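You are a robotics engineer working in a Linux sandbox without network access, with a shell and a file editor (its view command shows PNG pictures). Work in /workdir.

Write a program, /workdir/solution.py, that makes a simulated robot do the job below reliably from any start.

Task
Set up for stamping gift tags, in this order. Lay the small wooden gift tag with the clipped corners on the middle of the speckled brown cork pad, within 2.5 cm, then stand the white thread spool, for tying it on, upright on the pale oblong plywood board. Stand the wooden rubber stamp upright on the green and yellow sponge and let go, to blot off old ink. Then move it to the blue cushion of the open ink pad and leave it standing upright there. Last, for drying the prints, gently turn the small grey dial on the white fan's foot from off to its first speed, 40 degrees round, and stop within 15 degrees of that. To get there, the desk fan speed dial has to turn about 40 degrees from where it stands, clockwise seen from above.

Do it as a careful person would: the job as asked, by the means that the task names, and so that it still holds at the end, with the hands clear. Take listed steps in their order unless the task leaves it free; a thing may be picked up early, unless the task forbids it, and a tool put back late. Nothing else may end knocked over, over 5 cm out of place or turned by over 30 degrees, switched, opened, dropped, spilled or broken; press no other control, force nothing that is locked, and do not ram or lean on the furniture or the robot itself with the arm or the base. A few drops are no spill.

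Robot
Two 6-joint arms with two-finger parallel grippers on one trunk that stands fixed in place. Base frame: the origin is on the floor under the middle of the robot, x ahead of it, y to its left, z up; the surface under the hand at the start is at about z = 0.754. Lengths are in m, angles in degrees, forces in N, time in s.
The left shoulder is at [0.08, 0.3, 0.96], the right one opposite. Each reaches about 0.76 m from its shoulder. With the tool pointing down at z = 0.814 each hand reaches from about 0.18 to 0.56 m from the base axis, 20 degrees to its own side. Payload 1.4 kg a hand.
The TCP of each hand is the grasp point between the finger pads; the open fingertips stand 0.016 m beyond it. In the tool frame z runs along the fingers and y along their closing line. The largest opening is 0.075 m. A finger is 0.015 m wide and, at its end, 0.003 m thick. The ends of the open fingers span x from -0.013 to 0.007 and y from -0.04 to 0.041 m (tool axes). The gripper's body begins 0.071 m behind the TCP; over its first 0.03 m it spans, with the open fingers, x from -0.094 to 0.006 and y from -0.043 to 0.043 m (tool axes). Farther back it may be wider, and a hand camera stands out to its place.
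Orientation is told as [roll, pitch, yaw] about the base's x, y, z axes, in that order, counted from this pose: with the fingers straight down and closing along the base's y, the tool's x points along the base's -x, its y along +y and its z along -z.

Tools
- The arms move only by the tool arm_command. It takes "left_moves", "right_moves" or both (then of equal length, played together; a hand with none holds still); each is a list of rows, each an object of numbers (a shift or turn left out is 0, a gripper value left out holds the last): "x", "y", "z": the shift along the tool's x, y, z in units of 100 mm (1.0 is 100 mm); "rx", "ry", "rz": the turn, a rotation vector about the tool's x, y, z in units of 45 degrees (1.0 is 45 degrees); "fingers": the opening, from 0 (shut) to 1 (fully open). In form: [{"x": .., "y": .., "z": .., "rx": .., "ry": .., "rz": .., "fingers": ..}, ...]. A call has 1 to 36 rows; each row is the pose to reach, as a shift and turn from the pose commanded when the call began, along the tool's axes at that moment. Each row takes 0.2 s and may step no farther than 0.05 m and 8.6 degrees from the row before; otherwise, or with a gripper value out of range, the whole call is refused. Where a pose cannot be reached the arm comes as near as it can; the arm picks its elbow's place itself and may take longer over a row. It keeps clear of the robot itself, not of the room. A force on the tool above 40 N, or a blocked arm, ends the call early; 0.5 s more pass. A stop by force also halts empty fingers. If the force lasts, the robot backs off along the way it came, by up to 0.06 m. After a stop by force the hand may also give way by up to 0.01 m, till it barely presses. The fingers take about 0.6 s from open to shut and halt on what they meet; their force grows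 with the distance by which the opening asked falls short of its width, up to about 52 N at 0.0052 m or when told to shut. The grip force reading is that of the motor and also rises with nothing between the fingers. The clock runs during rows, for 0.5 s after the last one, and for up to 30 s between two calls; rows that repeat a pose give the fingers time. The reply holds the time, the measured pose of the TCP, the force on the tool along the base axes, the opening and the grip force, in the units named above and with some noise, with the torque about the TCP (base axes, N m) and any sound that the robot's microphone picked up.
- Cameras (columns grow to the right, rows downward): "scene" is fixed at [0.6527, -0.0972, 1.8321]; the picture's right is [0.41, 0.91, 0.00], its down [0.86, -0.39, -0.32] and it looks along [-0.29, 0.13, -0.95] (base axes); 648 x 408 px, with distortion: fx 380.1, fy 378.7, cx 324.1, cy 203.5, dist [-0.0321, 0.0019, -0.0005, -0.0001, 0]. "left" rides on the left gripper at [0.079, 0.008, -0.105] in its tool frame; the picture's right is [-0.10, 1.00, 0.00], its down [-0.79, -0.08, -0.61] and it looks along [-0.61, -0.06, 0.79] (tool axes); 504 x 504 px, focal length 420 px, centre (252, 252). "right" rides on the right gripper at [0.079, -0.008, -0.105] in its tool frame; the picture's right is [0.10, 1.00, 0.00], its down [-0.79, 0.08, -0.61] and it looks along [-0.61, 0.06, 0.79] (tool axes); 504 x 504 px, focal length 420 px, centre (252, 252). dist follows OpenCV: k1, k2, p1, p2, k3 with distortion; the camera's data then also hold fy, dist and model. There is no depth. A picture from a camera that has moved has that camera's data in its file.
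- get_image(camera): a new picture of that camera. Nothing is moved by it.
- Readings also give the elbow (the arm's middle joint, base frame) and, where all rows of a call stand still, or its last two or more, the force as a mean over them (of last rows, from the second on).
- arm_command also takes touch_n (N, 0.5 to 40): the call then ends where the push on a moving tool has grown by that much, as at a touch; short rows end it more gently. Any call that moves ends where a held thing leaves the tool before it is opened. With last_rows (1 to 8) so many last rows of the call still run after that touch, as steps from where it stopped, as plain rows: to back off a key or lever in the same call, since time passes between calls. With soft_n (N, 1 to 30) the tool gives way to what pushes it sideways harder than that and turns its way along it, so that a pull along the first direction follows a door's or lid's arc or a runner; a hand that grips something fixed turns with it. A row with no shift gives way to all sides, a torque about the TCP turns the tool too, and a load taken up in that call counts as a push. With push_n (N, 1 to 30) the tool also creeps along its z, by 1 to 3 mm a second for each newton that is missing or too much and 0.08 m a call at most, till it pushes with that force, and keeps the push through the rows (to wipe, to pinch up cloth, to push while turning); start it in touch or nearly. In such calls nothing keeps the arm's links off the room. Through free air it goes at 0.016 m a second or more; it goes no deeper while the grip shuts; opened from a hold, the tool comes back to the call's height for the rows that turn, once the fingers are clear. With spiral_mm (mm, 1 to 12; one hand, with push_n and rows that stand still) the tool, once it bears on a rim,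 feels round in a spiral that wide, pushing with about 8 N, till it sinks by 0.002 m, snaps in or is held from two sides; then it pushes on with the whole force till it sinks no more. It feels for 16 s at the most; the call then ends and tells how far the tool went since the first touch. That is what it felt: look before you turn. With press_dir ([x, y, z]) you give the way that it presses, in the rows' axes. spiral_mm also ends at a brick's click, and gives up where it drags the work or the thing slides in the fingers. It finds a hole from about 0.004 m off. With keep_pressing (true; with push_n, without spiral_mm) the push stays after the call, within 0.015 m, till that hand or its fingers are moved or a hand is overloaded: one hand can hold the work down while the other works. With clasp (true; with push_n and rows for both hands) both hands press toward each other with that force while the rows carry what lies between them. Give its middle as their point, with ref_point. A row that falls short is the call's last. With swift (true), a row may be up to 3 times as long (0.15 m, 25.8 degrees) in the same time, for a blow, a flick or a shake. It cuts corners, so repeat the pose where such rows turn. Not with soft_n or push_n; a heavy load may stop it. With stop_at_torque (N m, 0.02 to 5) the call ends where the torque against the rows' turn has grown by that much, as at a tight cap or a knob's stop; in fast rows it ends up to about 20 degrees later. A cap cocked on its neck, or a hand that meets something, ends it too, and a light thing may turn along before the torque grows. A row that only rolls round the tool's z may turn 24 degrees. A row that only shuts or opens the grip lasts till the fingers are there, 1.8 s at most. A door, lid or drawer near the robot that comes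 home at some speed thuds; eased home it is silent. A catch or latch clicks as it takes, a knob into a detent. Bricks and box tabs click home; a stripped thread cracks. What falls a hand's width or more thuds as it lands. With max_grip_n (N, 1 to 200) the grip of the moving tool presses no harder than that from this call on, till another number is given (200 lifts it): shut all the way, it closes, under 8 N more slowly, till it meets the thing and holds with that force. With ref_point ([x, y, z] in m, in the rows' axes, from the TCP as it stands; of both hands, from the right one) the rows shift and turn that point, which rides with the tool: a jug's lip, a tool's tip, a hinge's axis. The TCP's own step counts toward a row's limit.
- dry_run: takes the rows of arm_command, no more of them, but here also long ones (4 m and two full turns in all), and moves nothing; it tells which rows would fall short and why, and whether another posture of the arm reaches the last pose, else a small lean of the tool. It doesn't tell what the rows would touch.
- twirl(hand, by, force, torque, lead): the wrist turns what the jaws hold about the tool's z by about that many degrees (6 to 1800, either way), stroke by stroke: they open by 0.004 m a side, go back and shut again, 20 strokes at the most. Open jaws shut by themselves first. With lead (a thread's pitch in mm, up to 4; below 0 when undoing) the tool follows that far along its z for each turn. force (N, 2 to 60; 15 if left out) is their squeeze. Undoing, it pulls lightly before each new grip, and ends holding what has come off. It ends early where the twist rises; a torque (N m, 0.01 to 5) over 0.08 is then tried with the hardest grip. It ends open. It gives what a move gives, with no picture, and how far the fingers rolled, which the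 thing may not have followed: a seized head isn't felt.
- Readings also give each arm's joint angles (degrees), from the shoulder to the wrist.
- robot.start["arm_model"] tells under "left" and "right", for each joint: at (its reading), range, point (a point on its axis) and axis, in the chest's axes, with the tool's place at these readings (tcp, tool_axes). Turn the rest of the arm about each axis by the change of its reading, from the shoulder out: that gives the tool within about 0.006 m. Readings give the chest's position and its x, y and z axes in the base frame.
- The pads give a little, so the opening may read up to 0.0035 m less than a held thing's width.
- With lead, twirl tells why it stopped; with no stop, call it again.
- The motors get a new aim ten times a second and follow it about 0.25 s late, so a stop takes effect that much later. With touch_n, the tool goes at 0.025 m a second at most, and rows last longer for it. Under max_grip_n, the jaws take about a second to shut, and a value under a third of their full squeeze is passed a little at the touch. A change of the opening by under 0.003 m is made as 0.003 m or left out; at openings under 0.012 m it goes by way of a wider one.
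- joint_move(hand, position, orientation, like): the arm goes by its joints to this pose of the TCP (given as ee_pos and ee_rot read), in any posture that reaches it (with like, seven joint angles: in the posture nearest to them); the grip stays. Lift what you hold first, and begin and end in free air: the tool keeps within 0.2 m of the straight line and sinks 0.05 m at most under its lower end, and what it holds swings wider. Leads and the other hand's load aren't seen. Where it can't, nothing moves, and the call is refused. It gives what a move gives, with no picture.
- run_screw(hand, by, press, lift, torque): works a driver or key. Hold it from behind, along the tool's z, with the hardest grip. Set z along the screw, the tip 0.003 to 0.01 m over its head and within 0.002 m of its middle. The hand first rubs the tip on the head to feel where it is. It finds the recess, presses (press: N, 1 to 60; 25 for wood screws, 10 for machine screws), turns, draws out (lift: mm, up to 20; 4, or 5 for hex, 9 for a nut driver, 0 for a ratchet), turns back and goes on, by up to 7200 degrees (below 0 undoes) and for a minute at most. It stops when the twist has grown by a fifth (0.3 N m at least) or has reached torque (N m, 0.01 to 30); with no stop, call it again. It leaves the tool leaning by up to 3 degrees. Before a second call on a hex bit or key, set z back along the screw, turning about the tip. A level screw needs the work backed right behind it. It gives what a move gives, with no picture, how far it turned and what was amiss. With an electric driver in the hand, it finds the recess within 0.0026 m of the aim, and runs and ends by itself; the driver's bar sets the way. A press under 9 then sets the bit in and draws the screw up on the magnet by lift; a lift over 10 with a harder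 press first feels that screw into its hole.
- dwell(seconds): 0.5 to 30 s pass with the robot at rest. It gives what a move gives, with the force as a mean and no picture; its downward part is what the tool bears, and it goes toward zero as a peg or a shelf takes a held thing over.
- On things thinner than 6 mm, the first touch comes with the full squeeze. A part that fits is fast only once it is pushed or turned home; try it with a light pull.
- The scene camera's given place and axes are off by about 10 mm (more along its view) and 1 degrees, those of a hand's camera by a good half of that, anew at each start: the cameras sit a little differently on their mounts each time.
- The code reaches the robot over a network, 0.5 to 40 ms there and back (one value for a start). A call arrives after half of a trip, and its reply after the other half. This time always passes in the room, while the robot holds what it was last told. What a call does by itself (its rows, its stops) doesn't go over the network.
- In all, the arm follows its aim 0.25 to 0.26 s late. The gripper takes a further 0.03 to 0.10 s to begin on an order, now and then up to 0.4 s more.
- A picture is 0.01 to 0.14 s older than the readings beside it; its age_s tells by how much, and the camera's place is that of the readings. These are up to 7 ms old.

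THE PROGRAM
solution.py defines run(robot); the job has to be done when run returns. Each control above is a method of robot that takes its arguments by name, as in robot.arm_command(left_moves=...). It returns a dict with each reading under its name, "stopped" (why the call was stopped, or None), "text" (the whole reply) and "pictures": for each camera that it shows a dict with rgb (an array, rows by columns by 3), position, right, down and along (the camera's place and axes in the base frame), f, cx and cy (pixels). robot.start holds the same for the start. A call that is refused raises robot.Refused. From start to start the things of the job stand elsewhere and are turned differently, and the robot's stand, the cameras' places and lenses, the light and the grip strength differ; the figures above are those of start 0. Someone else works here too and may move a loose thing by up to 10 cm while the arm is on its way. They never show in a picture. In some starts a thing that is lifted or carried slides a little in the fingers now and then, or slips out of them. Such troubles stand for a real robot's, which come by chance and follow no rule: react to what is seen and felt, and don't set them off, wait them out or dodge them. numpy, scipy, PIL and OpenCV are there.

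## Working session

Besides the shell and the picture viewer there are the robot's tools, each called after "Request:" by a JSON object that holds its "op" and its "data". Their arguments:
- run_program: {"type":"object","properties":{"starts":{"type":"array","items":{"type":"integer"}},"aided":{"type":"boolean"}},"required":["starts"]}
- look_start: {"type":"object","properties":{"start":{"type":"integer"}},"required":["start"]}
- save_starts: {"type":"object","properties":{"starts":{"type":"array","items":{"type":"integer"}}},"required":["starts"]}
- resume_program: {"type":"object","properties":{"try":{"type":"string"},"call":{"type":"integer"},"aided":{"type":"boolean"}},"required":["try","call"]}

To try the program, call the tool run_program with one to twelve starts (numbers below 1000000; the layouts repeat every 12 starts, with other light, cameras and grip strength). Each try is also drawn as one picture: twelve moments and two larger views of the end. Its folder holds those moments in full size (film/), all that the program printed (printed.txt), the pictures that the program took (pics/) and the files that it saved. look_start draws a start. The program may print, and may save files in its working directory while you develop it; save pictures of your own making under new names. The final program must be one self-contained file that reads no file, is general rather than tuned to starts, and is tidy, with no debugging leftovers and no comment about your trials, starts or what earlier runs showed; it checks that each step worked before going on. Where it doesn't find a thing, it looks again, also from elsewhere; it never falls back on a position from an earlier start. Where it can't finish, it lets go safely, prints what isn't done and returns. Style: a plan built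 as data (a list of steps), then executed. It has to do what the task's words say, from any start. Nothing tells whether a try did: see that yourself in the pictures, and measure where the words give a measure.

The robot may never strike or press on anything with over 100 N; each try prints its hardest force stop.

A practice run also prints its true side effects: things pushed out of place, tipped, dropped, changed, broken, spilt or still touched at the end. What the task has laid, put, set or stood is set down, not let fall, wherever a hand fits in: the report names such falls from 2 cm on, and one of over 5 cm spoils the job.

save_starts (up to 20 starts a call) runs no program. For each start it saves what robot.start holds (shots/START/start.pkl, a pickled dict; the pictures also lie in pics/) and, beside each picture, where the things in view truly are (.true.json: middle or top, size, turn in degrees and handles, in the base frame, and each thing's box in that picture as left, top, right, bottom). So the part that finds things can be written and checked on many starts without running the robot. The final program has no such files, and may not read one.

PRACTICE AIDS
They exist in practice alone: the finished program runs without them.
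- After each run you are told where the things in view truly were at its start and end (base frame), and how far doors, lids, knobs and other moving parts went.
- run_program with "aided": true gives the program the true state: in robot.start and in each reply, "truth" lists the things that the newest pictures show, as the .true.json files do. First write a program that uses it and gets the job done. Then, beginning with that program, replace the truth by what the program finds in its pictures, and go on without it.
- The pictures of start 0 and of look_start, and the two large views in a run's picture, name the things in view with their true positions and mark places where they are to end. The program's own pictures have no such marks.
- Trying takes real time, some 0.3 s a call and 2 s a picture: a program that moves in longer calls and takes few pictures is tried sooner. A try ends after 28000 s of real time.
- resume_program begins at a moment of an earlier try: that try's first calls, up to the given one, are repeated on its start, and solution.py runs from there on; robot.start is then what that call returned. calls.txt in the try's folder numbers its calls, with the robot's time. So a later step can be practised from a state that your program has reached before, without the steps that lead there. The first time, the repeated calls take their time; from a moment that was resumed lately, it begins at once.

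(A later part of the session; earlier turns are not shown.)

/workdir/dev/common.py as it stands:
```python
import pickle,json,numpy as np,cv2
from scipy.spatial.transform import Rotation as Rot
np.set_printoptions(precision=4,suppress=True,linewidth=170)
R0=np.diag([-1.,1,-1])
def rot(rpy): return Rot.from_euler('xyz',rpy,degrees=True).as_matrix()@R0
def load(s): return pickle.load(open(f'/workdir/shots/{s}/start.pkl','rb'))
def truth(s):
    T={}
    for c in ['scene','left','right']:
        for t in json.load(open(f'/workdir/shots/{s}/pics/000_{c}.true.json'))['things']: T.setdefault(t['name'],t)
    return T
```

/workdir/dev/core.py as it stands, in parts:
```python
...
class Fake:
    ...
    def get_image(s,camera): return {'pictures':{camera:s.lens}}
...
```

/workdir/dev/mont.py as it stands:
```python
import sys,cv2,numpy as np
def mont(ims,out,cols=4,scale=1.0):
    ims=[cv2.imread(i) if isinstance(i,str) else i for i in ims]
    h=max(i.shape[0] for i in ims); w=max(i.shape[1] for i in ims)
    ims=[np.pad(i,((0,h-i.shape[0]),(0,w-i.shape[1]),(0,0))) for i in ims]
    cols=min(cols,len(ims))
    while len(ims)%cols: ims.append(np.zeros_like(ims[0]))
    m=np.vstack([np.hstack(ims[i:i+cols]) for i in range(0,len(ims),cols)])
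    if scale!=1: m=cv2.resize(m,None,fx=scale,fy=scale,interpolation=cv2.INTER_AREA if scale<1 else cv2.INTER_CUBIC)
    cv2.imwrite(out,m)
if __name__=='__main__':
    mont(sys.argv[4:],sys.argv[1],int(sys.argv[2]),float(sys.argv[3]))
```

```bash
cd /workdir && cat src/f_arm.py src/g_eyes.py dev/logger.py dev/core.py dev/ov.sh
```

```text
# ---------------------------------------------------------------- moving an arm

HOVER = 0.035


class Setback(Exception):
    """Something didn't go as planned; the step looks again and starts over."""


class Arm:
    """One arm, steered by where its tool truly is."""

    def __init__(self, robot, world, space, hand):
        self.robot, self.world, self.space, self.hand = robot, world, space, hand
        self.chain = world.chains[hand]
        self.held = self.grip = None
        self.shunned = []
        self.read(robot.start)

    def read(self, reply):
        self.posture = np.radians(reply[self.hand + "_joint angles"])[self.chain.joints]
        self.reading = read_pose(reply, self.hand)
        self.gap = reply[self.hand + "_finger_gap"]
        self.force = np.array(reply[self.hand + "_wrist_force"])
        self.stopped = reply.get("stopped")

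    @property
    def offsets(self):
        return self.world.belief[self.hand + " joints"]

    @property
    def pose(self):
        return self.world.tool(self.hand, self.posture, self.reading)

    @property
    def balls(self):
        hand = hand_balls(self.gap)
        return hand if self.held is None else np.vstack([hand, load_balls(self.held, self.grip)])

    def solve(self, poses):
        """Postures for true poses, and how many degrees their readings stay from the joints' ends."""
        postures, room = self.chain.inverse(poses)
        read = postures - self.offsets
        return postures, np.minimum(room, np.minimum(read - self.chain.low, self.chain.high - read).min(axis=1) / DEG)

    def effort(self, poses, ignore=(), hover=HOVER, margin=0.02):
        """How awkward it is to work at each of the poses, coming from above; infinite where it can't be done."""
        flat, balls = poses.reshape(-1, 4, 4), hand_balls()
        lowest = (flat[:, 2, :3] @ balls[:, :3].T + flat[:, 2, 3:] - balls[:, 3]).min(axis=1)
        near = norm(flat[:, :2, 3] - self.chain.base[:2], axis=1) < 0.78
        level = (np.abs(flat[:, 2, 1]) < 0.09) & (flat[:, 2, 2] < -0.2)
        fit = np.nonzero(near & level & (lowest > self.world.table - 0.002))[0]
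        costs = np.full(len(flat), np.inf)
        if len(fit):
            _, first, copies = np.unique(flat[fit].round(4).reshape(-1, 16), axis=0, return_index=True, return_inverse=True)
            work = flat[fit[first]]
            above = raised(work, hover)
            above[:, :2, 3] += 0.015 * (work[:, :2, 3] - self.chain.base[:2])
            room = np.minimum(self.solve(work)[1], self.solve(above)[1])
            balls = hand_balls(tips=False)
            cost = (self.space.risk(work, balls, ignore, margin) + 0.5 * self.space.risk(above, balls, ignore, margin)
                    + np.maximum(0, 1 - room / 15) ** 2 + 0.5 * (1 + work[:, 2, 2]))
            for pose in self.shunned:
                cost += 0.5 * (norm((work - pose)[:, :3, 3], axis=1) < 0.08) * (angle_between(work, pose) < 18)
            costs[fit] = np.where((room > 2) & (cost < 8), cost, np.inf)[copies.ravel()]
        return costs.reshape(poses.shape[:-2])

    def send(self, rows, **options):
        self.read(self.robot.arm_command(**{self.hand + "_moves": rows}, **options))
        if self.held and abs(self.gap - self.held.hold[1]) > 0.012:
            self.held, lost = None, self.held
            raise Setback(f"the {lost.name} left the fingers")

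    def follow(self, postures, pace=0.03, **options):
        """Runs through postures at `pace` metres a row, easing in and out. Ends early at a stop."""
        postures = np.vstack([self.posture + self.offsets, postures])
        dense = np.vstack([np.linspace(a, b, 8, endpoint=False) for a, b in zip(postures, postures[1:])] + [postures[-1:]])
        poses = self.chain.forward(dense)
        steps = inv(poses[:-1]) @ poses[1:]
        effort = np.maximum(norm(steps[:, :3, 3], axis=1) / pace, Rotation.from_matrix(steps[:, :3, :3]).magnitude() / DEG / 5.5)
        run = np.r_[0, np.cumsum(effort + 1e-9)]
        stride = np.r_[0.5, np.ones(int(run[-1])), 0.5, 0]
        stops = np.cumsum(stride) / stride.sum() * run[-1]
        readings = self.chain.forward(np.column_stack([np.interp(stops, run, joint) for joint in dense.T]) - self.offsets)
        for part in np.array_split(readings, 1 + len(readings) // 36):
            rows = [untwist(step) * ([10] * 3 + [4 / np.pi] * 3) for step in inv(self.reading) @ part]
            self.send([dict(zip(("x", "y", "z", "rx", "ry", "rz"), row.tolist())) for row in rows], **options)
            if self.stopped:
                return

    def line(self, goal, pace=0.02, **options):
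        """Moves the tool straight to a pose."""
        step = untwist(inv(self.pose) @ goal)
        shares = np.linspace(0, 1, 2 + int(norm(step[:3]) / 0.02))[1:]
        postures, _ = self.solve(np.array([self.pose @ twist(share * step) for share in shares]))
        self.follow(postures, pace, **options)

    def miss(self, goal):
        """How far the tool is from a pose, counting a degree as two millimetres."""
        step = untwist(inv(self.pose) @ goal)
        return max(norm(step[:3]), 0.002 * norm(step[3:]) / DEG)

    def settle(self, goal, within=0.0012):
        """Makes up for what the soft joints have left of the way to a pose."""
        for _ in range(3):
            if self.miss(goal) < within or self.stopped:
                break
            self.line(goal)

    def glide(self, goal, within=0.0012):
        """Moves the tool slowly and straight to a pose."""
        self.line(goal, 0.01)
        self.settle(goal, within)

    def touch_down(self, goal):
        """Lowers the tool till it bears lightly on what it should meet at about this pose."""
        self.settle(raised(goal, 0.012), 0.002)
        free, heights = self.force[2], [self.pose[2, 3] - goal[2, 3]]
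        while heights[-1] > -0.01 and len(heights) < 14:
            self.line(raised(goal, heights[-1] - 0.004) if heights[-1] > 0.005 else raised(self.pose, -0.004))
            heights.append(self.pose[2, 3] - goal[2, 3])
            log("touch", np.round(np.array(heights[-2:]) * 1000, 1), self.force)
            steps = 2 if heights[-1] < 0.005 else 4
            slowed = heights[-2] - heights[-1] < 0.002
            stalled = len(heights) > steps and heights[-1 - steps] - heights[-1] < 0.0035
            if self.stopped or slowed and (stalled or self.force[2] > free + 8):
                return
        raise Setback(f"the {self.hand} hand felt nothing where it was to set down")

    def route(self, goal):
        """Postures on the lowest, shortest way to a pose that keeps clear of things."""
        start = self.pose
        ends, _ = self.solve(goal)
        first, last = self.posture + self.offsets, ends[0]
        middle = self.chain.forward((first + last) / 2)
        across = np.cross(UP, goal[:3, 3] - start[:3, 3])
        across /= max(norm(across), 0.1)
        routes = [(0.0, np.array([first, last]))]
        for rise in (-0.02, 0.01, 0.04, 0.07, 0.1, 0.14):
            level = max(start[2, 3], goal[2, 3]) + rise
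            for side in (0, 0.05, -0.05, 0.1, -0.1, 0.16, -0.16):
                vias = [raised(pose, max(0, level - pose[2, 3])) for pose in (start, frame(side * across) @ middle, goal)]
                routes.append((0.05 + 3 * (rise + 0.02) + abs(side), np.array(vias)))
        vias, room = self.solve(np.concatenate([poses for _, poses in routes[1:]]))
        best = []
        for index, (cost, _) in enumerate(routes):
            chosen = slice(max(0, 3 * index - 3), 3 * index)
            postures = np.vstack([first, vias[chosen][room[chosen] > 0], last])
            dense = np.vstack([np.linspace(a, b, 12 if index else 40) for a, b in zip(postures, postures[1:])])
            poses = self.chain.forward(dense)
            lengths = norm(np.gradient(apply(poses, np.array([-0.02, 0, -0.05])), axis=0), axis=1)
            best.append((cost + 40 * self.space.risk(poses, self.balls) @ lengths, index, postures[1:]))
        return min(best)[2]

    def travel(self, goal, within=0.0012):
        """Brings the tool to a pose in free air."""
        if self.miss(goal) > within:
            self.follow(self.route(goal), 0.02 if self.held else 0.03)
            self.settle(goal, within)
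            if self.stopped or self.miss(goal) > 0.015:
                self.shunned.append(goal)
                raise Setback(f"the {self.hand} hand was held up on its way ({self.stopped or 'it fell short'})")

    def fingers(self, gap, force=200):
        """Opens or shuts the fingers where they are."""
        self.send([{"fingers": gap / OPENING}] * 3, max_grip_n=force)

    def park(self):
        side = np.sign(self.chain.base[1])
        self.travel(aim([*(self.chain.base[:2] + [0.19, 0.25 * side]), TABLE + 0.19], 50 * side), 0.012)


# ---------------------------------------------------------------- looking

WORKPLACE = np.array([0.45, 0.05]), 0.48                    # middle and radius
NEAR, MIDWAY, FAR = (0.25, 0), (0.33, 15), (0.36, 38)       # reach and tilt of a hand that looks from above
SURVEY = [("right", 35, NEAR), ("right", 48, MIDWAY), ("right", 38, FAR), ("right", 8, FAR),
          ("left", -15, NEAR), ("left", -52, MIDWAY), ("left", -12, MIDWAY), ("left", -5, FAR)]
SEARCH = [("left", -35, FAR), ("left", -55, NEAR), ("left", 22, NEAR), ("left", 22, MIDWAY), ("left", 25, FAR),
          ("right", 60, NEAR), ("right", 5, NEAR), ("right", 10, MIDWAY), *SURVEY]


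class Eyes:
    """Takes the pictures, and puts the cameras where they can see."""

    def __init__(self, robot, world, space, arms):
        self.robot, self.world, self.space, self.arms = robot, world, space, arms

    def use(self, arm):
        """Makes room for one arm, or with None for the scene camera."""
        for other in self.arms.values():
            if other is not arm and not other.held:
                other.park()

    def snap(self, camera, wanted=()):
        """Takes a picture and seeks the wanted things in it; others that show serve as landmarks."""
        world, arm = self.world, self.arms.get(camera)
        lens = self.robot.get_image(camera=camera)["pictures"][camera]
        if arm is None:
            view = View(camera, lens)
        else:
            view = View(camera, lens, arm.posture, lens_pose(lens) @ inv(world.mounts[camera]), arm.gap)
            world.admit(view, [apply(inv(arm.grip), part) for part in arm.held.parts] if arm.held else ())
        for thing in THINGS:
            world.confirm(view, thing, 0.2 if thing in wanted else 0.85)
        for thing in wanted:
            if thing in world.known - view.seen:
                gone = world.vacant(view, thing)
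                if not world.seek(view, thing, world.place(thing), thing.size[0] / 2 + (0.12 if gone else 0.02)) and gone:
                    world.forget(thing)
            elif thing is DIAL and DIAL not in world.known and FOOT in view.seen:
                world.seek(view, DIAL, world.place(FOOT), FOOT.size[0] / 2)
            elif thing is not DIAL and thing not in world.known:
                world.seek(view, thing, *WORKPLACE)
        self.space.note(view)
        log("snap", view, wanted)
        return view

    def overview(self):
        self.use(None)
        held = {arm.held for arm in self.arms.values()}
        return self.snap("scene", [thing for thing in LOOSE if thing not in held])

    def look_down(self, hand, azimuth, stance, wanted):
        arm, (reach, tilt) = self.arms[hand], stance
        self.use(arm)
        arm.travel(frame([*arm.chain.base[:2], TABLE + 0.19]) @ turn("z", azimuth) @ aim([reach, 0, 0], 0, tilt), 0.015)
        self.snap(hand, wanted)

    def survey(self):
        """Looks the table over from above and with both hands, which also tells how true each arm reads."""
        self.overview()
        for hand, azimuth, stance in SURVEY:
            self.look_down(hand, azimuth, stance, [thing for thing in (*LOOSE, FOOT) if thing not in self.world.known])

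    def find(self, thing):
        """Unless it is known where a thing is, seeks it from above, and then with the hands all over the table."""
        if thing not in self.world.known and thing in LOOSE:
            self.overview()
        for hand, azimuth, stance in SEARCH:
            if thing not in self.world.known:
                self.look_down(hand, azimuth, stance, [thing])
        if thing not in self.world.known:
            raise Setback(f"the {thing.name} is nowhere to be seen")

    def viewpoint(self, arm, thing, like, avoid):
        """A tool pose, if may be turned like another, that has a thing in plain view beyond the fingertips."""
        spot, ray = self.world.place(thing), apply(self.world.mounts[arm.hand], np.outer([0, 1], [0, -0.24, 0.97]))
        radial = heading(spot - arm.chain.base)
        turns = np.array([aim([0, 0, 0], radial + azimuth, tilt)
                          for azimuth in range(-100, 101, 10) for tilt in range(-10, 51, 10)])
        ranges = max(0.19, thing.size[0] + 0.1) + np.array([0, 0.03, 0.07, 0.12, 0.18])
        poses = np.array([frame(spot) @ turns @ frame(-ray[0] - far * (ray[1] - ray[0])) for far in ranges])
        lenses = apply(poses, ray[0])
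        sight = np.array([spot + share * (lenses - spot) for share in np.arange(0.25, 1, 0.08)])
        blocked = np.minimum(self.space.from_solids(sight, [thing]), self.space.from_clutter(sight)) < 0.012
        costs = arm.effort(poses, hover=0, margin=0.04) + 2 * ranges[:, None] + 0.1 * blocked.sum(axis=0)
        if like is not None:
            costs += 0.004 * angle_between(poses, like)
        for pose in avoid:
            costs += 0.03 * np.maximum(0, 25 - angle_between(poses, pose))
        if not np.isfinite(costs.min()):
            raise Setback(f"the {arm.hand} hand can't get a look at the {thing.name}")
        return poses[np.unravel_index(costs.argmin(), costs.shape)]

    def inspect(self, arm, thing, like=None, looks=1):
        """Measures a thing, and what it rests on, from close by with the hand that is to work on it."""
        tried = []
        for _ in range(looks + 3):
            if thing is not DIAL:
                self.find(thing)
            if thing not in self.world.known:
                break
            self.use(arm)
            expected = self.world.place(thing)
            pose = self.viewpoint(arm, thing, like, tried)
            arm.travel(pose, 0.004)
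            wanted = [FOOT, DIAL] if thing in (FOOT, DIAL) else [self.world.support(thing, expected), thing]
            seen = thing in self.snap(arm.hand, [each for each in wanted if each]).seen
            if seen and norm(self.world.place(thing) - expected) > 0.035:
                continue
            tried.append(pose)
            looks -= seen
            if not looks:
                return
        self.world.forget(thing)
        raise Setback(f"the {thing.name} doesn't show from close by")

    def glance(self, arm, thing, hover):
        """With a load in the hand, gets a look past it at a thing that lies under the pose `hover`."""
        view = self.snap(arm.hand, [thing])
        if thing in self.world.known:
            steps, shares = np.arange(-0.16, 0.17, 0.02), np.linspace(-0.5, 0.5, 5)
            poses = np.array([frame([x, y, z]) @ hover for x in steps for y in steps for z in (0, 0.03)])
            top = np.array([(x, y, 1) for x in shares for y in shares]) * thing.size
            shown = view.shown(apply(inv(poses @ self.world.mounts[arm.hand]) @ self.world.pose(thing), top))
            detour = norm((poses - hover)[:, :3, 3] * [1, 1, 3], axis=1) + norm((poses - arm.pose)[:, :3, 3], axis=1) / 2
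            costs = arm.effort(poses, hover=0) + self.space.risk(poses, arm.balls) + 3 * detour - 4 * np.minimum(shown, 0.65)
            log("glance", shown.max(), shown[costs.argmin()])
            arm.travel(poses[costs.argmin()], 0.006)
            self.snap(arm.hand, [thing])


# ---- development logging
import pickle, time, traceback
np.set_printoptions(precision=4, suppress=True, linewidth=200)
_S = {"views": [], "n": 0}
_NAMES = {TAG:'plywood gift tag',CORK:'cork pad',BOARD:'plywood base board',SPOOL:'thread spool',SPONGE:'sponge',INK:'ink',STAMP:'rubber stamp',FOOT:'desk fan',DIAL:'desk fan speed dial'}
def _pose(p):
    z=p[:3,2]; tilt=np.degrees(np.arccos(np.clip(-z[2],-1,1))); az=heading(p[:3,1])-90
    tilt*=np.sign(z[0]*np.cos(az*DEG)+z[1]*np.sin(az*DEG)+1e-9)
    return f"({p[0,3]:.3f},{p[1,3]:.3f},{p[2,3]:.3f} az{wrapped(az):.0f} t{tilt:.0f})"
def log(kind, *a):
    if kind == "job": _S["job"] = a[0]; return
    job = _S["job"]; w = job.world; head = f"[{_S['robot'].n} {time.process_time():.0f}s]"
    if kind == "snap":
        v, wanted = a; T = {t['name']: t for t in _S['robot'].truth or []}; out = ''
        for th in THINGS:
            if th in v.seen:
                p = w.pose(th); t = T.get(_NAMES[th]); c = apply(p, np.array([0,0,th.size[2]/2]))
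                out += f" {th.name.split()[-1]}{'*' if th in wanted else ''}{'(lying)' if p[2,2]<.8 else ''}"
                if t:
                    e = (c - t.get('centre', t.get('top'))) * 1000; out += f":{e[0]:.0f},{e[1]:.0f}"
                    if th is DIAL: out += f" a{-w.belief[th][3]/DEG:.0f}/{t['now']} true{t['centre']} fan{T.get('desk fan',{}).get('centre')}"
            elif th in wanted: out += f" MISSED-{th.name.split()[-1]}{'' if th in w.known else '-gone'}"
        print(head, v.camera, _pose(job.arms[v.camera].pose) if v.camera != 'scene' else '', out)
        im = v.lens['rgb'][..., ::-1].copy()
        for th in w.known:
            pl = w.placed(v, th)
            if pl[2, 3] > 0.05 and v.shown(apply(pl, th.points)) > 0:
                for q in outline(v, th, pl)[1]: cv2.circle(im, tuple(np.int32(np.clip(q + .5, -1e4, 1e4))), 1 if v.camera!='scene' else 0, (255,255,0) if th in v.seen else (255,0,255), -1)
        cv2.drawContours(im, cv2.findContours(v.hidden, cv2.RETR_LIST, cv2.CHAIN_APPROX_NONE)[0], -1, (0,255,0))
        cv2.putText(im, str(_S['robot'].n), (5, 25), 0, .8, (255,255,255), 2)
        cv2.imwrite(f"ov_{_S['robot'].n:03d}.jpg", im)
        arm = job.arms.get(v.camera)
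        _S["views"].append(dict(n=_S['robot'].n, camera=v.camera, lens={k: x for k, x in v.lens.items() if k != 'rgb'}, posture=v.posture, reading=v.reading, gap=v.gap,
            wanted=[t.name for t in wanted], seen=[t.name for t in v.seen], truth=T, before=_S.get('before'), held=arm and arm.held and (arm.held.name, arm.grip)))
    elif kind in ("choose", "halted"):
        c, arm, grip, goal = a[0]
        print(head, kind, round(c, 2), *((arm.hand, 'put', _pose(goal @ grip)) if arm else ()))
    elif a and isinstance(a[0], Arm):
        arm, p = a
        print(head, kind, _pose(p), 'err', np.round((arm.pose - p)[:3, 3] * 1000, 1), f"{angle_between(arm.pose, p):.1f}deg f", arm.force, 'gap', arm.gap)
    else: print(head, kind, *a)
class _Robot:
    def __init__(s, r): s.r, s.start, s.Refused, s.n, s.truth = r, r.start, r.Refused, 0, None
    def __getattr__(s, name):
        def call(**k):
            reply = getattr(s.r, name)(**k); s.n += 1
            if name == 'get_image':
                s.truth = reply.get('truth'); w = _S['job'].world
                _S['before'] = (w.belief.mean.copy(), w.belief.cov.astype(np.float64), [t.name for t in w.known])
                cv2.imwrite(f"raw_{s.n:03d}.png", reply['pictures'][k['camera']]['rgb'][..., ::-1])
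            if reply.get('stopped'): print(f"[{s.n}] STOPPED", reply['stopped'])
            return reply
        return call
_run = run
def run(robot):
    _S["robot"] = _Robot(robot)
    try: _run(_S["robot"])
    finally:
        st = {k: v for k, v in robot.start.items() if k != 'pictures'}
        st['pictures'] = robot.start['pictures']
        pickle.dump((st, _S["views"]), open("log.pkl", "wb"))
        import sys; sys.stdout.flush(); sys.stdout = sys.__stdout__
_run2 = run
def run(robot):
    import sys
    with open("trace.txt", "w") as f:
        sys.stdout = f
        try: _run2(robot)
        except Exception: traceback.print_exc(file=f); raise
        finally: sys.stdout = sys.__stdout__
    print(*[l for l in open("trace.txt") if not l.startswith(('[', ' '))], sep='')
from common import *
from mont import mont
import glob,time,sys
def log(*a): pass
for f in sorted(glob.glob('/workdir/src/[a-h]_*.py')): exec(compile(open(f).read(),f,'exec'))
NAMES={TAG:'plywood gift tag',CORK:'cork pad',BOARD:'plywood base board',SPOOL:'thread spool',SPONGE:'sponge',INK:'ink',STAMP:'rubber stamp',FOOT:'desk fan',DIAL:'desk fan speed dial'}
BY={t.name:t for t in THINGS}
def tpose(T,th):
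    t=T.get(NAMES[th])
    if t is None: return None
    c=t.get('centre',t.get('top')); yaw=t.get('yaw',0)
    if th is SPONGE:
        k=np.array(t['corners']); e=[k[1]-k[0],k[2]-k[1]]; yaw=heading(max(e,key=lambda v:norm(v[:2])))
    return np.array([c[0],c[1],yaw])
def mkview(w,cam,pic,st):
    if cam=='scene': v=View(cam,pic)
    else: v=View(cam,pic,np.radians(st[cam+'_joint angles'])[w.chains[cam].joints],read_pose(st,cam),st[cam+'_finger_gap'])
    w.admit(v); return v
def overlay(w,v,things,z=1):
    im=cv2.resize(v.lens['rgb'][...,::-1],None,fx=z,fy=z,interpolation=cv2.INTER_CUBIC)
    for th in things:
        pl=inv(w.eye(v))@w.pose(th)
        if pl[2,3]<0.05: continue
        for p in outline(v,th,pl)[1]: cv2.circle(im,tuple(np.int32(np.clip((p+.5)*z-.5,-1e4,1e4))),0 if z==1 else 1,(255,255,0),-1)
    cs,_=cv2.findContours(v.hidden,cv2.RETR_LIST,cv2.CHAIN_APPROX_NONE)
    cv2.drawContours(im,[np.int32(c*z) for c in cs],-1,(0,255,0))
    return im
class Fake:
    Refused=KeyError
    def __init__(s,st): s.start=st
    def get_image(s,camera): return {'pictures':{camera:s.lens}}
def rundir(r): return sorted(glob.glob(f'/workdir/runs/{r}*'))[0]
def replay(r,upto=10**9,restore=True,each=None):
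    """Job as it was after the picture of call `upto`"""
    d=rundir(r); st,views=pickle.load(open(d+'/log.pkl','rb')); [p.setdefault('rgb',np.zeros((504,504,3),np.uint8)) for p in st['pictures'].values()]; f=Fake(st); job=Job(f); w=job.world; v=None
    for e in views:
        if e['n']>upto: break
        f.lens=dict(e['lens'],rgb=cv2.imread(f"{d}/raw_{e['n']:03d}.png")[...,::-1])
        if restore: w.belief.mean,w.belief.cov=e['before'][0].copy(),e['before'][1].copy(); w.known={BY[n] for n in e['before'][2]}
        if e['camera']!='scene':
            a=job.arms[e['camera']]; a.posture,a.reading,a.gap=e['posture'],e['reading'],e['gap']
            a.held,a.grip=(BY[e['held'][0]],e['held'][1]) if e['held'] else (None,None)
        wanted=[BY[n] for n in e['wanted']]
        v=job.eyes.snap(e['camera'],wanted)
        if each: each(job,v,e)
    return job,v,e
def heightmap(job):
    sp=job.space; sp.carve(); occ=sp.field==0
    h=(occ*np.arange(1,occ.shape[2]+1)).max(2)
    im=cv2.applyColorMap(np.uint8(h*23),cv2.COLORMAP_JET); im[h==0]=0
    im=cv2.resize(im,None,fx=6,fy=6,interpolation=cv2.INTER_NEAREST)
    for t in job.world.known:
        p=(apply(job.world.pose(t),slab(*t.size[:2],0))-sp.CORNER)[:,[1,0]]/sp.CELL*6+3
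        cv2.polylines(im,[cv2.convexHull(np.int32(p))],True,(255,255,255))
    return im[:520,150:800]
#!/bin/sh
# ov.sh run cols scale n1 n2 ...
d=$(ls -d /workdir/runs/$1* | head -1); c=$2; s=$3; shift 3; f=""
for n in "$@"; do f="$f $d/ov_$(printf %03d $n).jpg"; done
python3 /workdir/dev/mont.py /workdir/v/a.png $c $s $f
```

```bash
cd /workdir && cat runs/018_start10/trace.txt | cut -c1-200
```

```text
[3 5s] scene   sponge*:-6,6 cushion*:-8,8 board*:-10,6 pad*:-7,6 tag*:-9,6 spool*:-6,5 stamp*:-4,7
[5 5s] right (0.264,-0.154,0.951 az35 t0)  board:-5,6 tag:-3,5 stamp:3,5 MISSED-foot-gone
[7 6s] right (0.279,-0.062,0.952 az48 t15)  sponge:2,3 board:-2,7 pad:-1,6 spool:0,4 MISSED-foot-gone
[9 6s] right (0.343,-0.075,0.946 az38 t37)  cushion:1,4 board:-1,3 pad:1,4 tag:-0,3 MISSED-foot-gone
[11 7s] right (0.417,-0.249,0.951 az8 t38)  cushion:3,5 foot*:6,3
[14 7s] left (0.296,0.234,0.954 az-14 t-2)  spool:-0,5
[16 8s] left (0.259,0.048,0.951 az-53 t14)  sponge:-3,2 stamp:1,2
[18 8s] left (0.381,0.229,0.951 az-13 t15)  cushion:-3,9 pad:-7,5 tag:-5,5
[20 8s] left (0.420,0.267,0.947 az-5 t37)  cushion:-3,10 board:-7,8
[20 9s] choose 0.27 left put (0.470,0.267,0.793 az-54 t0)
[23 9s] left (0.478,0.265,0.834 az-55 t1)  pad*:-5,2
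[25 10s] left (0.503,0.113,0.835 az-85 t9)  tag*:-4,1
[25 10s] holds put the gift tag on the cork pad [-0.1537  0.0728  0.0004] 0.9999992107420553 0.1668509753637687
[25 10s] choose 0.26 left put (0.472,0.264,0.792 az-55 t0)
[27 10s] left (0.502,0.094,0.811 az-90 t1)  tag*:-5,1
[31 10s] touch [7.3 5.4] [ 3.4 -1.7  0.8]
[32 10s] touch [5.4 2.4] [ 4.3 -0.4  0.9]
[33 10s] touch [2.4 2.1] [ 4.  -2.2  1.9]
[33 10s] take (0.502,0.096,0.775 az-90 t-0) err [ 1.5 -0.4  2.1] 0.3deg f [ 4.  -2.2  1.9] gap 0.0751
[36 10s] left (0.501,0.097,0.798 az-90 t-1)  MISSED-pad
[36 11s] glance 1.0 0.68
[38 11s] left (0.432,0.222,0.833 az-55 t1)  pad*:-5,2
[41 11s] left (0.472,0.264,0.829 az-54 t-0)  MISSED-pad
[44 12s] touch [10.9  5.2] [0.6 0.1 1.5]
[45 12s] touch [5.2 2.3] [-3.4  0.4  1.1]
[46 12s] touch [2.3 0.6] [-2.3 -0.3  2.2]
[47 12s] touch [0.6 0.3] [-2.9  1.   3.8]
[47 12s] put (0.472,0.264,0.794 az-54 t-0) err [-0.9  0.6  0.3] 0.3deg f [-2.9  1.   3.8] gap 0.0592
[51 12s] left (0.474,0.264,0.858 az-55 t0)  pad*:-4,2 tag*:-4,2
[51 12s] holds put the gift tag on the cork pad [-0.     -0.      0.0186] 0.9999994506850737 0.00507976810651508
Done: put the gift tag on the cork pad.
[51 13s] choose 0.14 left put (0.654,0.265,0.791 az10 t30)
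[54 14s] left (0.591,0.257,0.844 az6 t29)  board*:-4,5
[57 14s] left (0.290,0.147,0.847 az-119 t19)  spool*:-6,1
[57 14s] holds put the thread spool on the plywood board [0.3121 0.2637 0.0009] 0.9999997428404147 0.2650276994670293
[57 15s] choose 0.14 left put (0.654,0.267,0.791 az10 t30)
[60 16s] left (0.275,0.130,0.817 az-120 t30)  spool*:-6,1
[63 16s] take (0.276,0.129,0.783 az-120 t30) err [-1.4  0.4 -1.6] 0.4deg f [-0.6  0.  -0.7] gap 0.0751
[66 16s] left (0.272,0.130,0.812 az-120 t31)  MISSED-board
[66 16s] glance 1.0 0.68
[69 17s] left (0.635,0.266,0.827 az10 t31)  board*:-4,6
[72 17s] left (0.656,0.269,0.824 az11 t30)  board*:-4,6
[76 17s] touch [8.7 8.2] [ 6.3 -0.4  0. ]
[77 17s] touch [8.2 1.2] [-7.2  1.1 -1.7]
[78 17s] touch [1.2 3.1] [-4.8 -0.1 -0.1]
[79 17s] touch [3.1 4.4] [ 0.9 -0.2  0.8]
[79 17s] put (0.656,0.268,0.790 az10 t31) err [ 2.8 -0.3  4.4] 0.9deg f [ 0.9 -0.2  0.8] gap 0.0248
[84 18s] left (0.625,0.266,0.848 az7 t30)  board*:-4,6 spool*:-3,5
[84 18s] holds put the thread spool on the plywood board [-0.0045 -0.0003  0.0087] 0.9999730874538966 -0.025548267705953774
Done: put the thread spool on the plywood board.
[84 20s] choose 2.14 right put (0.306,-0.040,0.853 az124 t0)
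[88 21s] right (0.305,-0.037,0.860 az127 t0)  sponge*:-5,-0
[90 22s] right (0.337,-0.194,0.865 az92 t-1)  sponge:-5,0 stamp*:-3,-0
[90 22s] holds put the rubber stamp on the sponge [-0.15    0.0611  0.0029] 0.9999371726650833 0.13630580385796476
[90 24s] choose 1.72 right put (0.299,-0.034,0.853 az-26 t0)
[92 25s] right (0.335,-0.198,0.855 az96 t-0)  sponge:-5,0 stamp*:-3,-0
[94 25s] take (0.335,-0.198,0.821 az96 t-0) err [-0.6 -0.3 -0.2] 0.3deg f [-1.9 -0.5  0.3] gap 0.0751
[97 25s] right (0.331,-0.201,0.847 az96 t-1)  MISSED-sponge
[97 26s] glance 1.0 0.72
[99 26s] right (0.298,-0.092,0.893 az-25 t1)  sponge*:-4,1
[101 26s] right (0.299,-0.032,0.887 az-26 t0)  sponge*:-4,0
[105 27s] touch [8.9 9.8] [0.9 0.5 0.7]
[106 27s] touch [9.8 6.3] [-1.9 -1.4  0.1]
[107 27s] touch [6.3 3.8] [-0.6  0.4  1.7]
[108 27s] touch [3.8 0.5] [-1.2  0.6  2.2]
[109 27s] touch [0.5 0.1] [-1.8 -1.9  3.9]
[110 27s] touch [ 0.1 -1.4] [-0.3 -0.5  5.6]
[110 27s] put (0.299,-0.034,0.852 az-26 t0) err [ 3.7  1.  -1.4] 0.9deg f [-0.3 -0.5  5.6] gap 0.0296
[114 27s] right (0.304,-0.035,0.901 az-32 t-0)  sponge*:-4,-0 stamp*:-4,-1
[114 27s] holds put the rubber stamp on the sponge [ 0.0005 -0.0042  0.0359] 0.9999586478853646 -0.003374664690371929
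Done: put the rubber stamp on the sponge.
[114 28s] choose 1.45 left put (0.750,0.084,0.833 az-18 t65)
[118 29s] left (0.616,0.159,0.886 az-27 t40)  cushion*:-3,5
[121 30s] left (0.343,0.011,0.910 az-124 t30)  MISSED-sponge stamp*:-5,-1
[121 30s] holds put the rubber stamp on the ink cushion [-0.2479  0.3881  0.0353] 0.9979545975033466 0.3936541394795042
[121 31s] choose 1.82 left put (0.751,0.084,0.832 az2 t70)
[124 31s] left (0.305,-0.032,0.883 az-106 t70)  MISSED-stamp
[126 32s] take (0.307,-0.033,0.850 az-107 t70) err [ 0.7 -0.4 -0.3] 0.5deg f [0.7 0.1 2.6] gap 0.0751
[129 32s] left (0.304,-0.030,0.873 az-107 t70)  MISSED-cushion
[129 32s] glance 1.0 0.88
[132 32s] left (0.592,0.124,0.867 az2 t70)  MISSED-cushion
[137 33s] left (0.750,0.084,0.863 az3 t70)  MISSED-cushion
[140 33s] touch [11.7  9. ] [-12.1   6.4   3.6]
[141 33s] touch [9.  9.4] [ 4.3 -1.9  0.7]
[142 33s] touch [9.4 8.1] [ 4.3 -1.   0.5]
[143 33s] touch [8.1 8.4] [-7.2  3.2  3. ]
[143 33s] put (0.751,0.084,0.832 az2 t70) err [ 0.6 -0.7  8.4] 0.4deg f [-7.2  3.2  3. ] gap 0.0296
[147 34s] left (0.642,0.099,0.898 az-8 t38)  cushion*:-3,7 stamp*:1,6
[147 34s] holds put the rubber stamp on the ink cushion [-0.0014 -0.0007  0.0144] 0.9975306495257737 -0.012004791006334174
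Done: put the rubber stamp on the ink cushion.
[151 35s] right (0.568,-0.179,0.905 az-14 t40)  foot*:2,4 dial*:3,3 a-1/0.0 true[0.715, -0.23, 0.807] fan[0.785, -0.23, 0.959]
[154 36s] right (0.588,-0.300,0.912 az26 t40)  foot*:2,5 dial*:3,4 a-1/0.0 true[0.715, -0.23, 0.807] fan[0.785, -0.23, 0.959]
[157 37s] right (0.612,-0.220,0.889 az-3 t40)  foot*:2,5 dial*:3,5 a-1/0.0 true[0.715, -0.23, 0.807] fan[0.785, -0.23, 0.959]
[157 37s] dial 45.0 0.010073247408699082
[162 37s] right (0.663,-0.234,0.837 az8 t68)  dial*:2,5 a-1/0.0 true[0.715, -0.23, 0.807] fan[0.785, -0.23, 0.959]
[164 37s] at dial (0.705,-0.227,0.811 az8 t68) err [-0.6 -0.1 -0.2] 0.2deg f [-7.6 -1.9  2.7] gap 0.0449
[165 37s] shut (0.705,-0.227,0.811 az8 t68) err [-1.3  0.8 -1.8] 0.6deg f [-6.4 -1.4  3.2] gap 0.0306
[166 37s] swing (0.704,-0.223,0.810 az-7 t68) err [-0.3 -1.6  0.6] 0.5deg f [-8.1 -1.5  3.5] gap 0.0303
[170 37s] right (0.663,-0.231,0.840 az7 t68)  dial*:1,2 a15/15.5 true[0.715, -0.23, 0.807] fan[0.785, -0.23, 0.959]
[174 37s] at dial (0.703,-0.230,0.812 az10 t68) err [ 0.4 -0.3  0.4] 0.1deg f [-1.9 -0.7  1.8] gap 0.0456
[175 37s] shut (0.703,-0.230,0.812 az10 t68) err [ 0.2  0.2 -0.6] 0.2deg f [-2.5 -0.1  1.2] gap 0.0303
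[176 37s] swing (0.704,-0.226,0.811 az-5 t68) err [-0.7  0.1  0.4] 1.2deg f [-3.6 -1.4  1.9] gap 0.0303
[181 38s] right (0.662,-0.237,0.842 az10 t68)  dial*:-0,2 a27/28.9 true[0.715, -0.23, 0.807] fan[0.785, -0.23, 0.959]
[184 38s] at dial (0.702,-0.230,0.812 az10 t68) err [ 1.  -0.7  0.6] 0.3deg f [-4.1 -1.1  2.5] gap 0.0456
[185 38s] shut (0.702,-0.230,0.812 az10 t68) err [-0.3  1.2 -2.6] 0.6deg f [-4.5 -0.5  3.3] gap 0.0309
[186 38s] swing (0.702,-0.226,0.809 az-5 t68) err [-0.6 -0.3  0.2] 0.4deg f [-6.7 -1.8  2.1] gap 0.0309
[195 39s] right (0.615,-0.260,0.896 az16 t41)  foot*:2,6 dial*:1,5 a43/42.9 true[0.715, -0.23, 0.807] fan[0.785, -0.23, 0.959]
[198 39s] right (0.569,-0.193,0.916 az-13 t40)  foot*:2,6 dial*:2,5 a42/42.9 true[0.715, -0.23, 0.807] fan[0.785, -0.23, 0.959]
[198 39s] dial 2.213843479268178 42.79622976814052
Done: turn the speed dial by 45 degrees.
[200 40s] scene   sponge*:-4,1 cushion*:-2,8 board*:-5,8 pad*:-6,5 tag*:-6,4 spool*:-6,7 stamp*:-0,8 dial:2,6 a42/42.9 true[0.715, -0.23, 0.807] fanNone
[200 40s] holds put the gift tag on the cork pad [-0.0002  0.0007  0.0179] 0.9999839313597957 0.005235943603617149
[200 40s] holds put the thread spool on the plywood board [-0.0034  0.      0.0092] 0.999961122735002 -0.025820282337828477
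[200 40s] holds put the rubber stamp on the ink cushion [-0.0014  0.0007  0.0151] 0.9981601891208498 -0.011943625822000158
```

```bash
cd /workdir && cat runs/018_start10/printed.txt; ls runs/018_start10 | head -30; ls runs/018_start10/film; cat shots/0/pics/*scene*.true.json 2>/dev/null | head -c 3000; ls shots/0 shots/0/pics
```

```text
Done: put the gift tag on the cork pad.
Done: put the thread spool on the plywood board.
Done: put the rubber stamp on the sponge.
Done: put the rubber stamp on the ink cushion.
Done: turn the speed dial by 45 degrees.

calls.txt
film
film.png
log.pkl
ov_003.jpg
ov_005.jpg
ov_007.jpg
ov_009.jpg
ov_011.jpg
ov_014.jpg
ov_016.jpg
ov_018.jpg
ov_020.jpg
ov_023.jpg
ov_025.jpg
ov_027.jpg
ov_036.jpg
ov_038.jpg
ov_041.jpg
ov_051.jpg
ov_054.jpg
ov_057.jpg
ov_060.jpg
ov_066.jpg
ov_069.jpg
ov_072.jpg
ov_084.jpg
ov_088.jpg
ov_090.jpg
ov_092.jpg
00_0s.png
01_16s.png
02_43s.png
03_59s.png
04_74s.png
05_104s.png
06_126s.png
07_168s.png
08_205s.png
09_245s.png
10_305s.png
11_336s.png
{"time_s": 0.0, "things": [{"name": "plywood gift tag", "centre": [0.442, 0.158, 0.762], "size": [0.1, 0.06, 0.004], "yaw": -90.0, "tilt": 0, "foot_top_z": [0.76, 0.764], "box": [358, 214, 396, 244]}, {"name": "cork pad", "centre": [0.407, 0.273, 0.769], "size": [0.09, 0.07, 0.018], "yaw": -99.0, "tilt": 0, "foot_top_z": [0.76, 0.778], "box": [390, 188, 422, 217]}, {"name": "thread spool", "centre": [0.267, 0.217, 0.781], "size": [0.028, 0.028, 0.043], "yaw": -157.0, "tilt": 0, "foot_top_z": [0.76, 0.803], "box": [365, 159, 376, 174]}, {"name": "plywood base board", "centre": [0.637, 0.373, 0.764], "size": [0.13, 0.09, 0.009], "yaw": 75.0, "tilt": 0, "foot_top_z": [0.76, 0.769], "box": [452, 239, 507, 279]}, {"name": "rubber stamp", "centre": [0.269, -0.205, 0.799], "size":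 [0.062, 0.032, 0.078], "yaw": -136.0, "tilt": 0, "foot_top_z": [0.76, 0.838], "handles": [[0.269, -0.205, 0.821]], "box": [225, 213, 249, 233]}, {"name": "sponge", "centre": [0.279, -0.114, 0.776], "corners": [[0.33, -0.095, 0.777], [0.242, -0.074, 0.763], [0.229, -0.133, 0.777], [0.316, -0.154, 0.789]], "top_z": 0.792, "box": [253, 196, 282, 233]}, {"name": "ink", "top": [0.705, 0.174, 0.774], "size": [0.096, 0.058], "yaw": 117.0}, {"name": "desk fan speed dial", "centre": [0.665, -0.18, 0.807], "handles": [[0.665, -0.18, 0.806]], "moves": "turns", "axis": [0.0, 0.0, -1.0], "pivot": [0.665, -0.18, 0.796], "now": 0.0, "shut_open": [0.0, 120.0], "box": [292, 353, 304, 364]}, {"name": "ice-cream stick", "centre": [0.519, 0.455, 0.806], "size": [0.093, 0.01, 0.002], "yaw": -65.0, "tilt": 0, "foot_top_z": [0.805, 0.807], "box": [478, 194, 498, 218]}, {"name": "rough wood block", "centre": [0.512, 0.478, 0.782], "size": [0.136, 0.048, 0.045], "yaw": -77.0, "tilt": 0, "foot_top_z": [0.76, 0.805], "box": [465, 181, 515, 225]}, {"name": "hot glue gun", "centre": [0.515, -0.054, 0.81], "size": [0.173, 0.066, 0.102], "yaw": 142.0, "tilt": 0, "foot_top_z": [0.758, 0.861], "box": [309, 249, 335, 313]}, {"name": "ink pad", "centre": [0.673, 0.158, 0.768], "size": [0.11, 0.144, 0.016], "yaw": 117.0, "tilt": 0, "foot_top_z": [0.76, 0.776], "box": [383, 271, 452, 338]}, {"name": "desk fan vanes", "centre": [0.693, -0.18, 1.025], "moves": "turns", "axis": [1.0, 0.0, 0.0], "pivot": [0.72, -0.18, 1.025], "now": 0.0, "shut_open": [0.0, 180.0], "box": [239, 347, 347, 414]}, {"name": "desk fan", "centre": [0.735, -0.18, 0.959], "size": [0.268, 0.22, 0.399], "yaw": -90.0, "tilt": 0, "foot_top_z": [0.76, 1.159], "handles": [[0.73, -0.18, 0.897]], "box": [224, 337, 359, 414]}, {"name": "marker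 pen", "centre": [0.745, 0.29, 0.769], "size": [0.135, 0.02, 0.018], "yaw": -104.0, "tilt": 0, "foot_top_z": [0.76, 0.778], "box": [449, 301, 500, 316]}, {"name": "pin tin", "centre": [0.775, 0.47, 0.768], "size": [0.064, 0.064, 0.016], "yaw": -90.0, "tilt": 0, "foot_top_z": [0.76, 0.776], "box": [524, 277, 550, 302]}]}shots/0:
pics
start.pkl

shots/0/pics:
000_left.json
000_left.png
000_left.true.json
000_right.json
000_right.png
000_right.true.json
000_scene.json
000_scene.png
000_scene.true.json
```

```bash
cd /workdir && sh dev/ov.sh 018_start10 3 0.8 118 121 124 132 137 147
```

```text
(no output)
```

View /workdir/v/a.png

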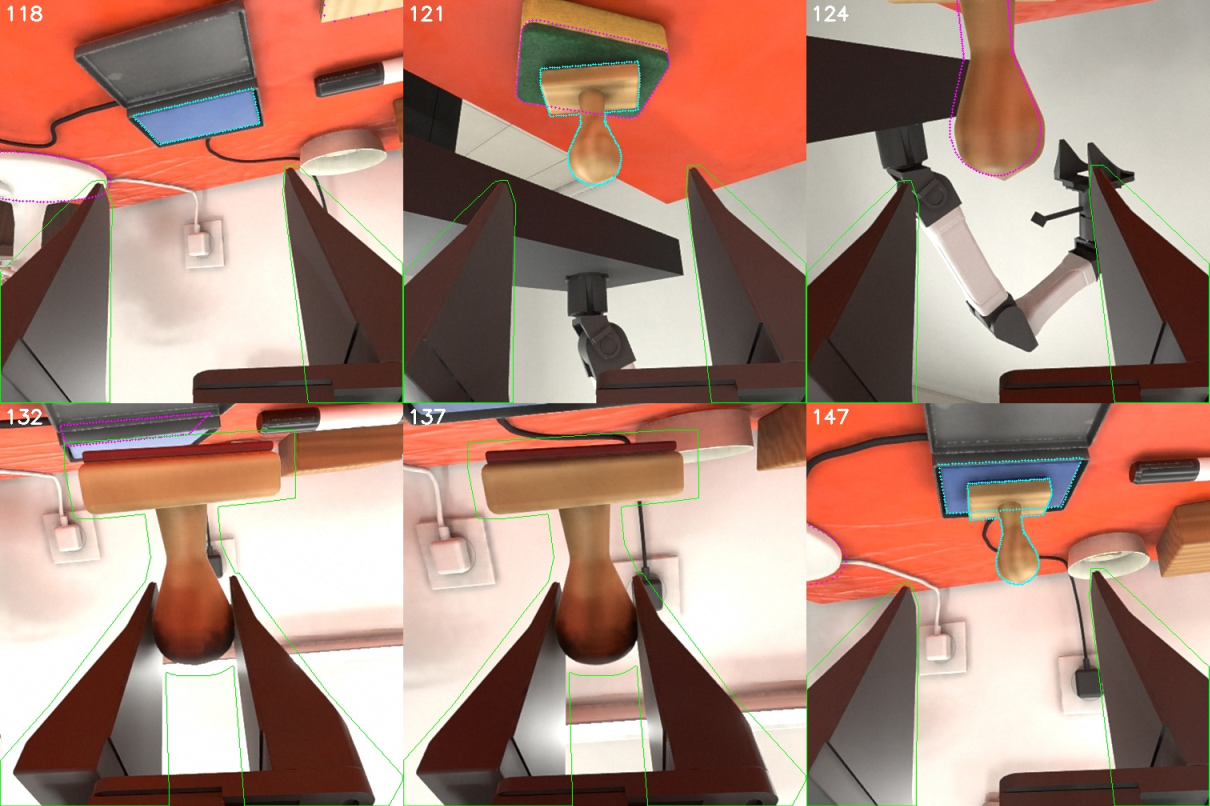

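```bash
cd /workdir && sed -n 135,148p runs/018_start10/calls.txt | cut -c1-250; cp solution.py /tmp/sol_dev.py; cat > solution.py <<'EOF'
import numpy as np
from scipy.spatial.transform import Rotation as R
def run(robot):
    def show(tag, r):
        t = robot.get_image(camera='scene')['truth']; t2 = robot.get_image(camera='left')['truth']
        d = {x['name']: x for x in t + t2}
        print(tag, r['left_ee_pos'], r['left_wrist_force'], r.get('stopped'), {k: (d[k].get('centre', d[k].get('top')), d[k].get('tilt'), d[k].get('foot_top_z')) for k in d if k in ('rubber stamp', 'ink')})
    r = robot.start
    show('start', r)
    for i in range(4):
        M = R.from_euler('xyz', r['left_ee_rot'], degrees=True).as_matrix() @ np.diag([-1, 1, -1])
        d = M.T @ [0, 0, -0.04]
        r = robot.arm_command(left_moves=[dict(x=d[0], y=d[1], z=d[2])] * 2)
        show(i, r)
EOF
```

```text
135 233.7 s arm_command
136 234.9 s arm_command
137 234.9 s get_image
138 236.4 s arm_command
139 237.5 s arm_command
140 238.9 s arm_command
141 240.1 s arm_command
142 241.2 s arm_command
143 242.3 s arm_command
144 244.5 s arm_command
145 246.2 s arm_command
146 248.7 s arm_command
147 248.8 s get_image
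148 254.9 s arm_command
```

Request:
{"op": "resume_program", "data": {"try": "018_start10", "call": 143, "aided": true}}

```text
start 10: the program ran to its end; ended at 246 s after 14 calls; force stops 0; side effects: stamp is still touched; picture: runs/019_start10/film.png
truly, at the start (base frame, m): plywood gift tag middle [0.507, 0.093, 0.762], turned -90.0 degrees; cork pad middle [0.478, 0.26, 0.769], turned 125.0 degrees; thread spool middle [0.28, 0.125, 0.781], turned 34.0 degrees; plywood base board middle [0.662, 0.262, 0.764], turned 160.0 degrees; rubber stamp middle [0.338, -0.194, 0.799], turned 85.0 degrees; sponge middle [0.307, -0.036, 0.776]; ink top [0.754, 0.079, 0.778], turned 71.0 degrees; desk fan speed dial middle [0.715, -0.23, 0.807], turned to 0.0 degrees (shut 0.0, open 120.0); rough wood block middle [0.562, 0.428, 0.782], turned -77.0 degrees; hot glue gun middle [0.563, -0.089, 0.81], turned 162.0 degrees; glue gun trigger middle [0.569, -0.091, 0.799], slid to -0.0 (shut 0.0, open 0.012); desk fan vanes middle [0.743, -0.23, 1.025], turned to 0.0 degrees (shut 0.0, open 180.0); desk fan middle [0.785, -0.23, 0.959], turned -90.0 degrees; ink pad middle [0.72, 0.09, 0.772], turned 71.0 degrees; marker pen middle [0.795, 0.24, 0.769], turned -104.0 degrees
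truly, at the end (base frame, m): cork pad middle [0.478, 0.26, 0.769], turned 125.0 degrees; thread spool middle [0.666, 0.261, 0.79], turned 163.0 degrees; plywood base board middle [0.662, 0.262, 0.764], turned 160.0 degrees; rubber stamp middle [0.756, 0.076, 0.818], turned 72.0 degrees; sponge middle [0.307, -0.036, 0.776]; ink top [0.758, 0.077, 0.779], turned 70.0 degrees; desk fan speed dial middle [0.715, -0.23, 0.807], turned to 0.0 degrees (shut 0.0, open 120.0); ink pad middle [0.724, 0.09, 0.773], turned 70.0 degrees; glue gun cord middle [0.829, 0.024, 0.776]; marker pen middle [0.795, 0.24, 0.769], turned -104.0 degrees; offcut tub middle [0.95, 0.16, 0.774], turned -90.0 degrees; hot glue gun middle [0.563, -0.089, 0.81], turned 162.0 degrees; wooden windmill stand middle [0.92, 0.28, 0.782], turned -90.0 degrees; desk fan cord middle [0.935, -0.14, 0.772]; glue gun plug middle [1.038, 0.12, 0.93], turned -90.0 degrees; desk fan middle [0.785, -0.23, 0.959], turned -90.0 degrees
truly, parts that move: desk fan speed dial turns from 0 (shut) to 120 (open) degrees: 0 at the start, 0 to 0 on the way, 0 at the end; glue gun trigger slides from 0 (shut) to 12 (open) mm: -0 at the start, -0 to -0 on the way, -0 at the end; desk fan vanes turns from 0 (shut) to 180 (open) degrees: 0 at the start, 0 to 0 on the way, 0 at the end
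start [0.7515, 0.0732, 0.8452] [-7.0, 3.6, 2.9] None {'rubber stamp': ([0.753, 0.078, 0.819], 1, [0.78, 0.859]), 'ink': ([0.756, 0.078, 0.779], None, None)}
0 [0.7514, 0.0736, 0.8438] [-8.9, 3.1, 3.6] None {'rubber stamp': ([0.753, 0.078, 0.818], 1, [0.779, 0.857]), 'ink': ([0.755, 0.078, 0.779], None, None)}
1 [0.7532, 0.0728, 0.844] [-4.3, 1.7, 3.8] None {'rubber stamp': ([0.754, 0.077, 0.818], 1, [0.779, 0.858]), 'ink': ([0.756, 0.078, 0.779], None, None)}
2 [0.7539, 0.0723, 0.8433] [-3.3, 0.3, 3.7] None {'rubber stamp': ([0.755, 0.077, 0.818], 1, [0.779, 0.858]), 'ink': ([0.757, 0.078, 0.779], None, None)}
3 [0.755, 0.0721, 0.8428] [-1.7, 0.8, 4.2] None {'rubber stamp': ([0.756, 0.076, 0.818], 1, [0.778, 0.857]), 'ink': ([0.758, 0.077, 0.779], None, None)}
```

```bash
cd /workdir && cp /tmp/sol_dev.py solution.py && grep -n "spool" runs/018_start7/trace.txt | cut -c1-200; echo; grep -n "spool" runs/018_start3/trace.txt | cut -c1-200
```

```text
1:[3 8s] scene   sponge*:28,9 cushion*:27,5 board*:29,6 pad*:29,8 tag*:29,7 spool*:29,7 stamp*:23,10
6:[14 10s] left (0.289,0.237,0.956 az-15 t-3)  spool:-15,1
37:[61 18s] left (0.340,0.243,0.850 az21 t20)  board:-16,5 tag:-15,4 spool*:-15,4
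38:[61 18s] holds put the thread spool on the plywood board [-0.2661 -0.0417  0.0008] 0.9999886839763392 0.21565605464754822
40:[64 19s] left (0.366,0.259,0.821 az-100 t24)  sponge:-15,3 spool*:-15,3
51:[87 21s] left (0.604,0.314,0.857 az-19 t20)  board*:-14,5 spool*:-13,4
52:[87 21s] holds put the thread spool on the plywood board [0.002  0.0014 0.0086] 0.9998954616930238 -0.02735466331818358
53:Done: put the thread spool on the plywood board.
75:[124 33s] left (0.511,0.111,0.878 az77 t-10)  cushion*:-15,1 spool:-12,1
113:[203 45s] scene   sponge*:-15,2 cushion*:-14,-0 board*:-12,0 pad*:-13,-0 tag*:-12,0 spool*:-14,5 stamp*:-14,1
115:[203 45s] holds put the thread spool on the plywood board [-0.0007  0.011   0.009 ] 0.9744375392706571 -0.01983655407466911
118:[205 46s] left (0.591,0.353,0.868 az-48 t29)  board*:-12,-0 spool*:-11,-2
119:[205 46s] holds put the thread spool on the plywood board [ 0.0024 -0.0006  0.0078] 0.9977797431923612 -0.02995137442589808
120:Done: put the thread spool on the plywood board.

1:[3 6s] scene   sponge*:-7,-10 cushion*:-7,-11 board*:-1,-11 pad*:-2,-10 tag*:-5,-11 spool*:-4,-11 stamp*:-6,-11
6:[14 8s] left (0.308,0.238,0.955 az-17 t2)  cushion:-1,-1 spool:3,-1
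36:[60 16s] left (0.346,0.294,0.846 az19 t20)  board:9,3 pad:10,4 spool*:9,3
37:[60 16s] holds put the thread spool on the plywood board [-0.0781  0.2762  0.0006] 0.9999654244577693 0.24615954700903897
39:[64 17s] left (0.363,0.307,0.815 az-60 t34)  spool*:10,2
51:[86 20s] left (0.618,0.355,0.850 az6 t30)  board*:12,2 MISSED-spool-gone
52:[88 22s] scene   sponge*:5,1 cushion*:7,0 board*:13,1 pad*:12,3 tag*:10,1 spool*:13,0 stamp*:6,-0 foot
53:[91 22s] left (0.606,0.326,0.868 az36 t30)  board*:13,1 spool*:14,1
54:[91 22s] holds put the thread spool on the plywood board [ 0.003  -0.0061  0.0083] 0.9995674014320979 -0.02393198058957262
55:Done: put the thread spool on the plywood board.
116:[209 46s] scene   sponge*:4,2 cushion*:7,-1 board*:13,-1 pad*:12,1 tag*:9,-1 spool*:13,-2 stamp*:10,-1 foot dial:7,-4 a46/44.6 true[0.665, -0.18, 0.807] fanNone
118:[209 46s] holds put the thread spool on the plywood board [ 0.0023 -0.0054  0.0086] 0.9998146810619405 -0.024589776590106204
```

```bash
cd /workdir && python3 dev/mont.py v/a.png 3 0.9 runs/018_start3/ov_086.jpg runs/018_start3/ov_091.jpg runs/018_start7/ov_124.jpg
```

```text
(no output)
```

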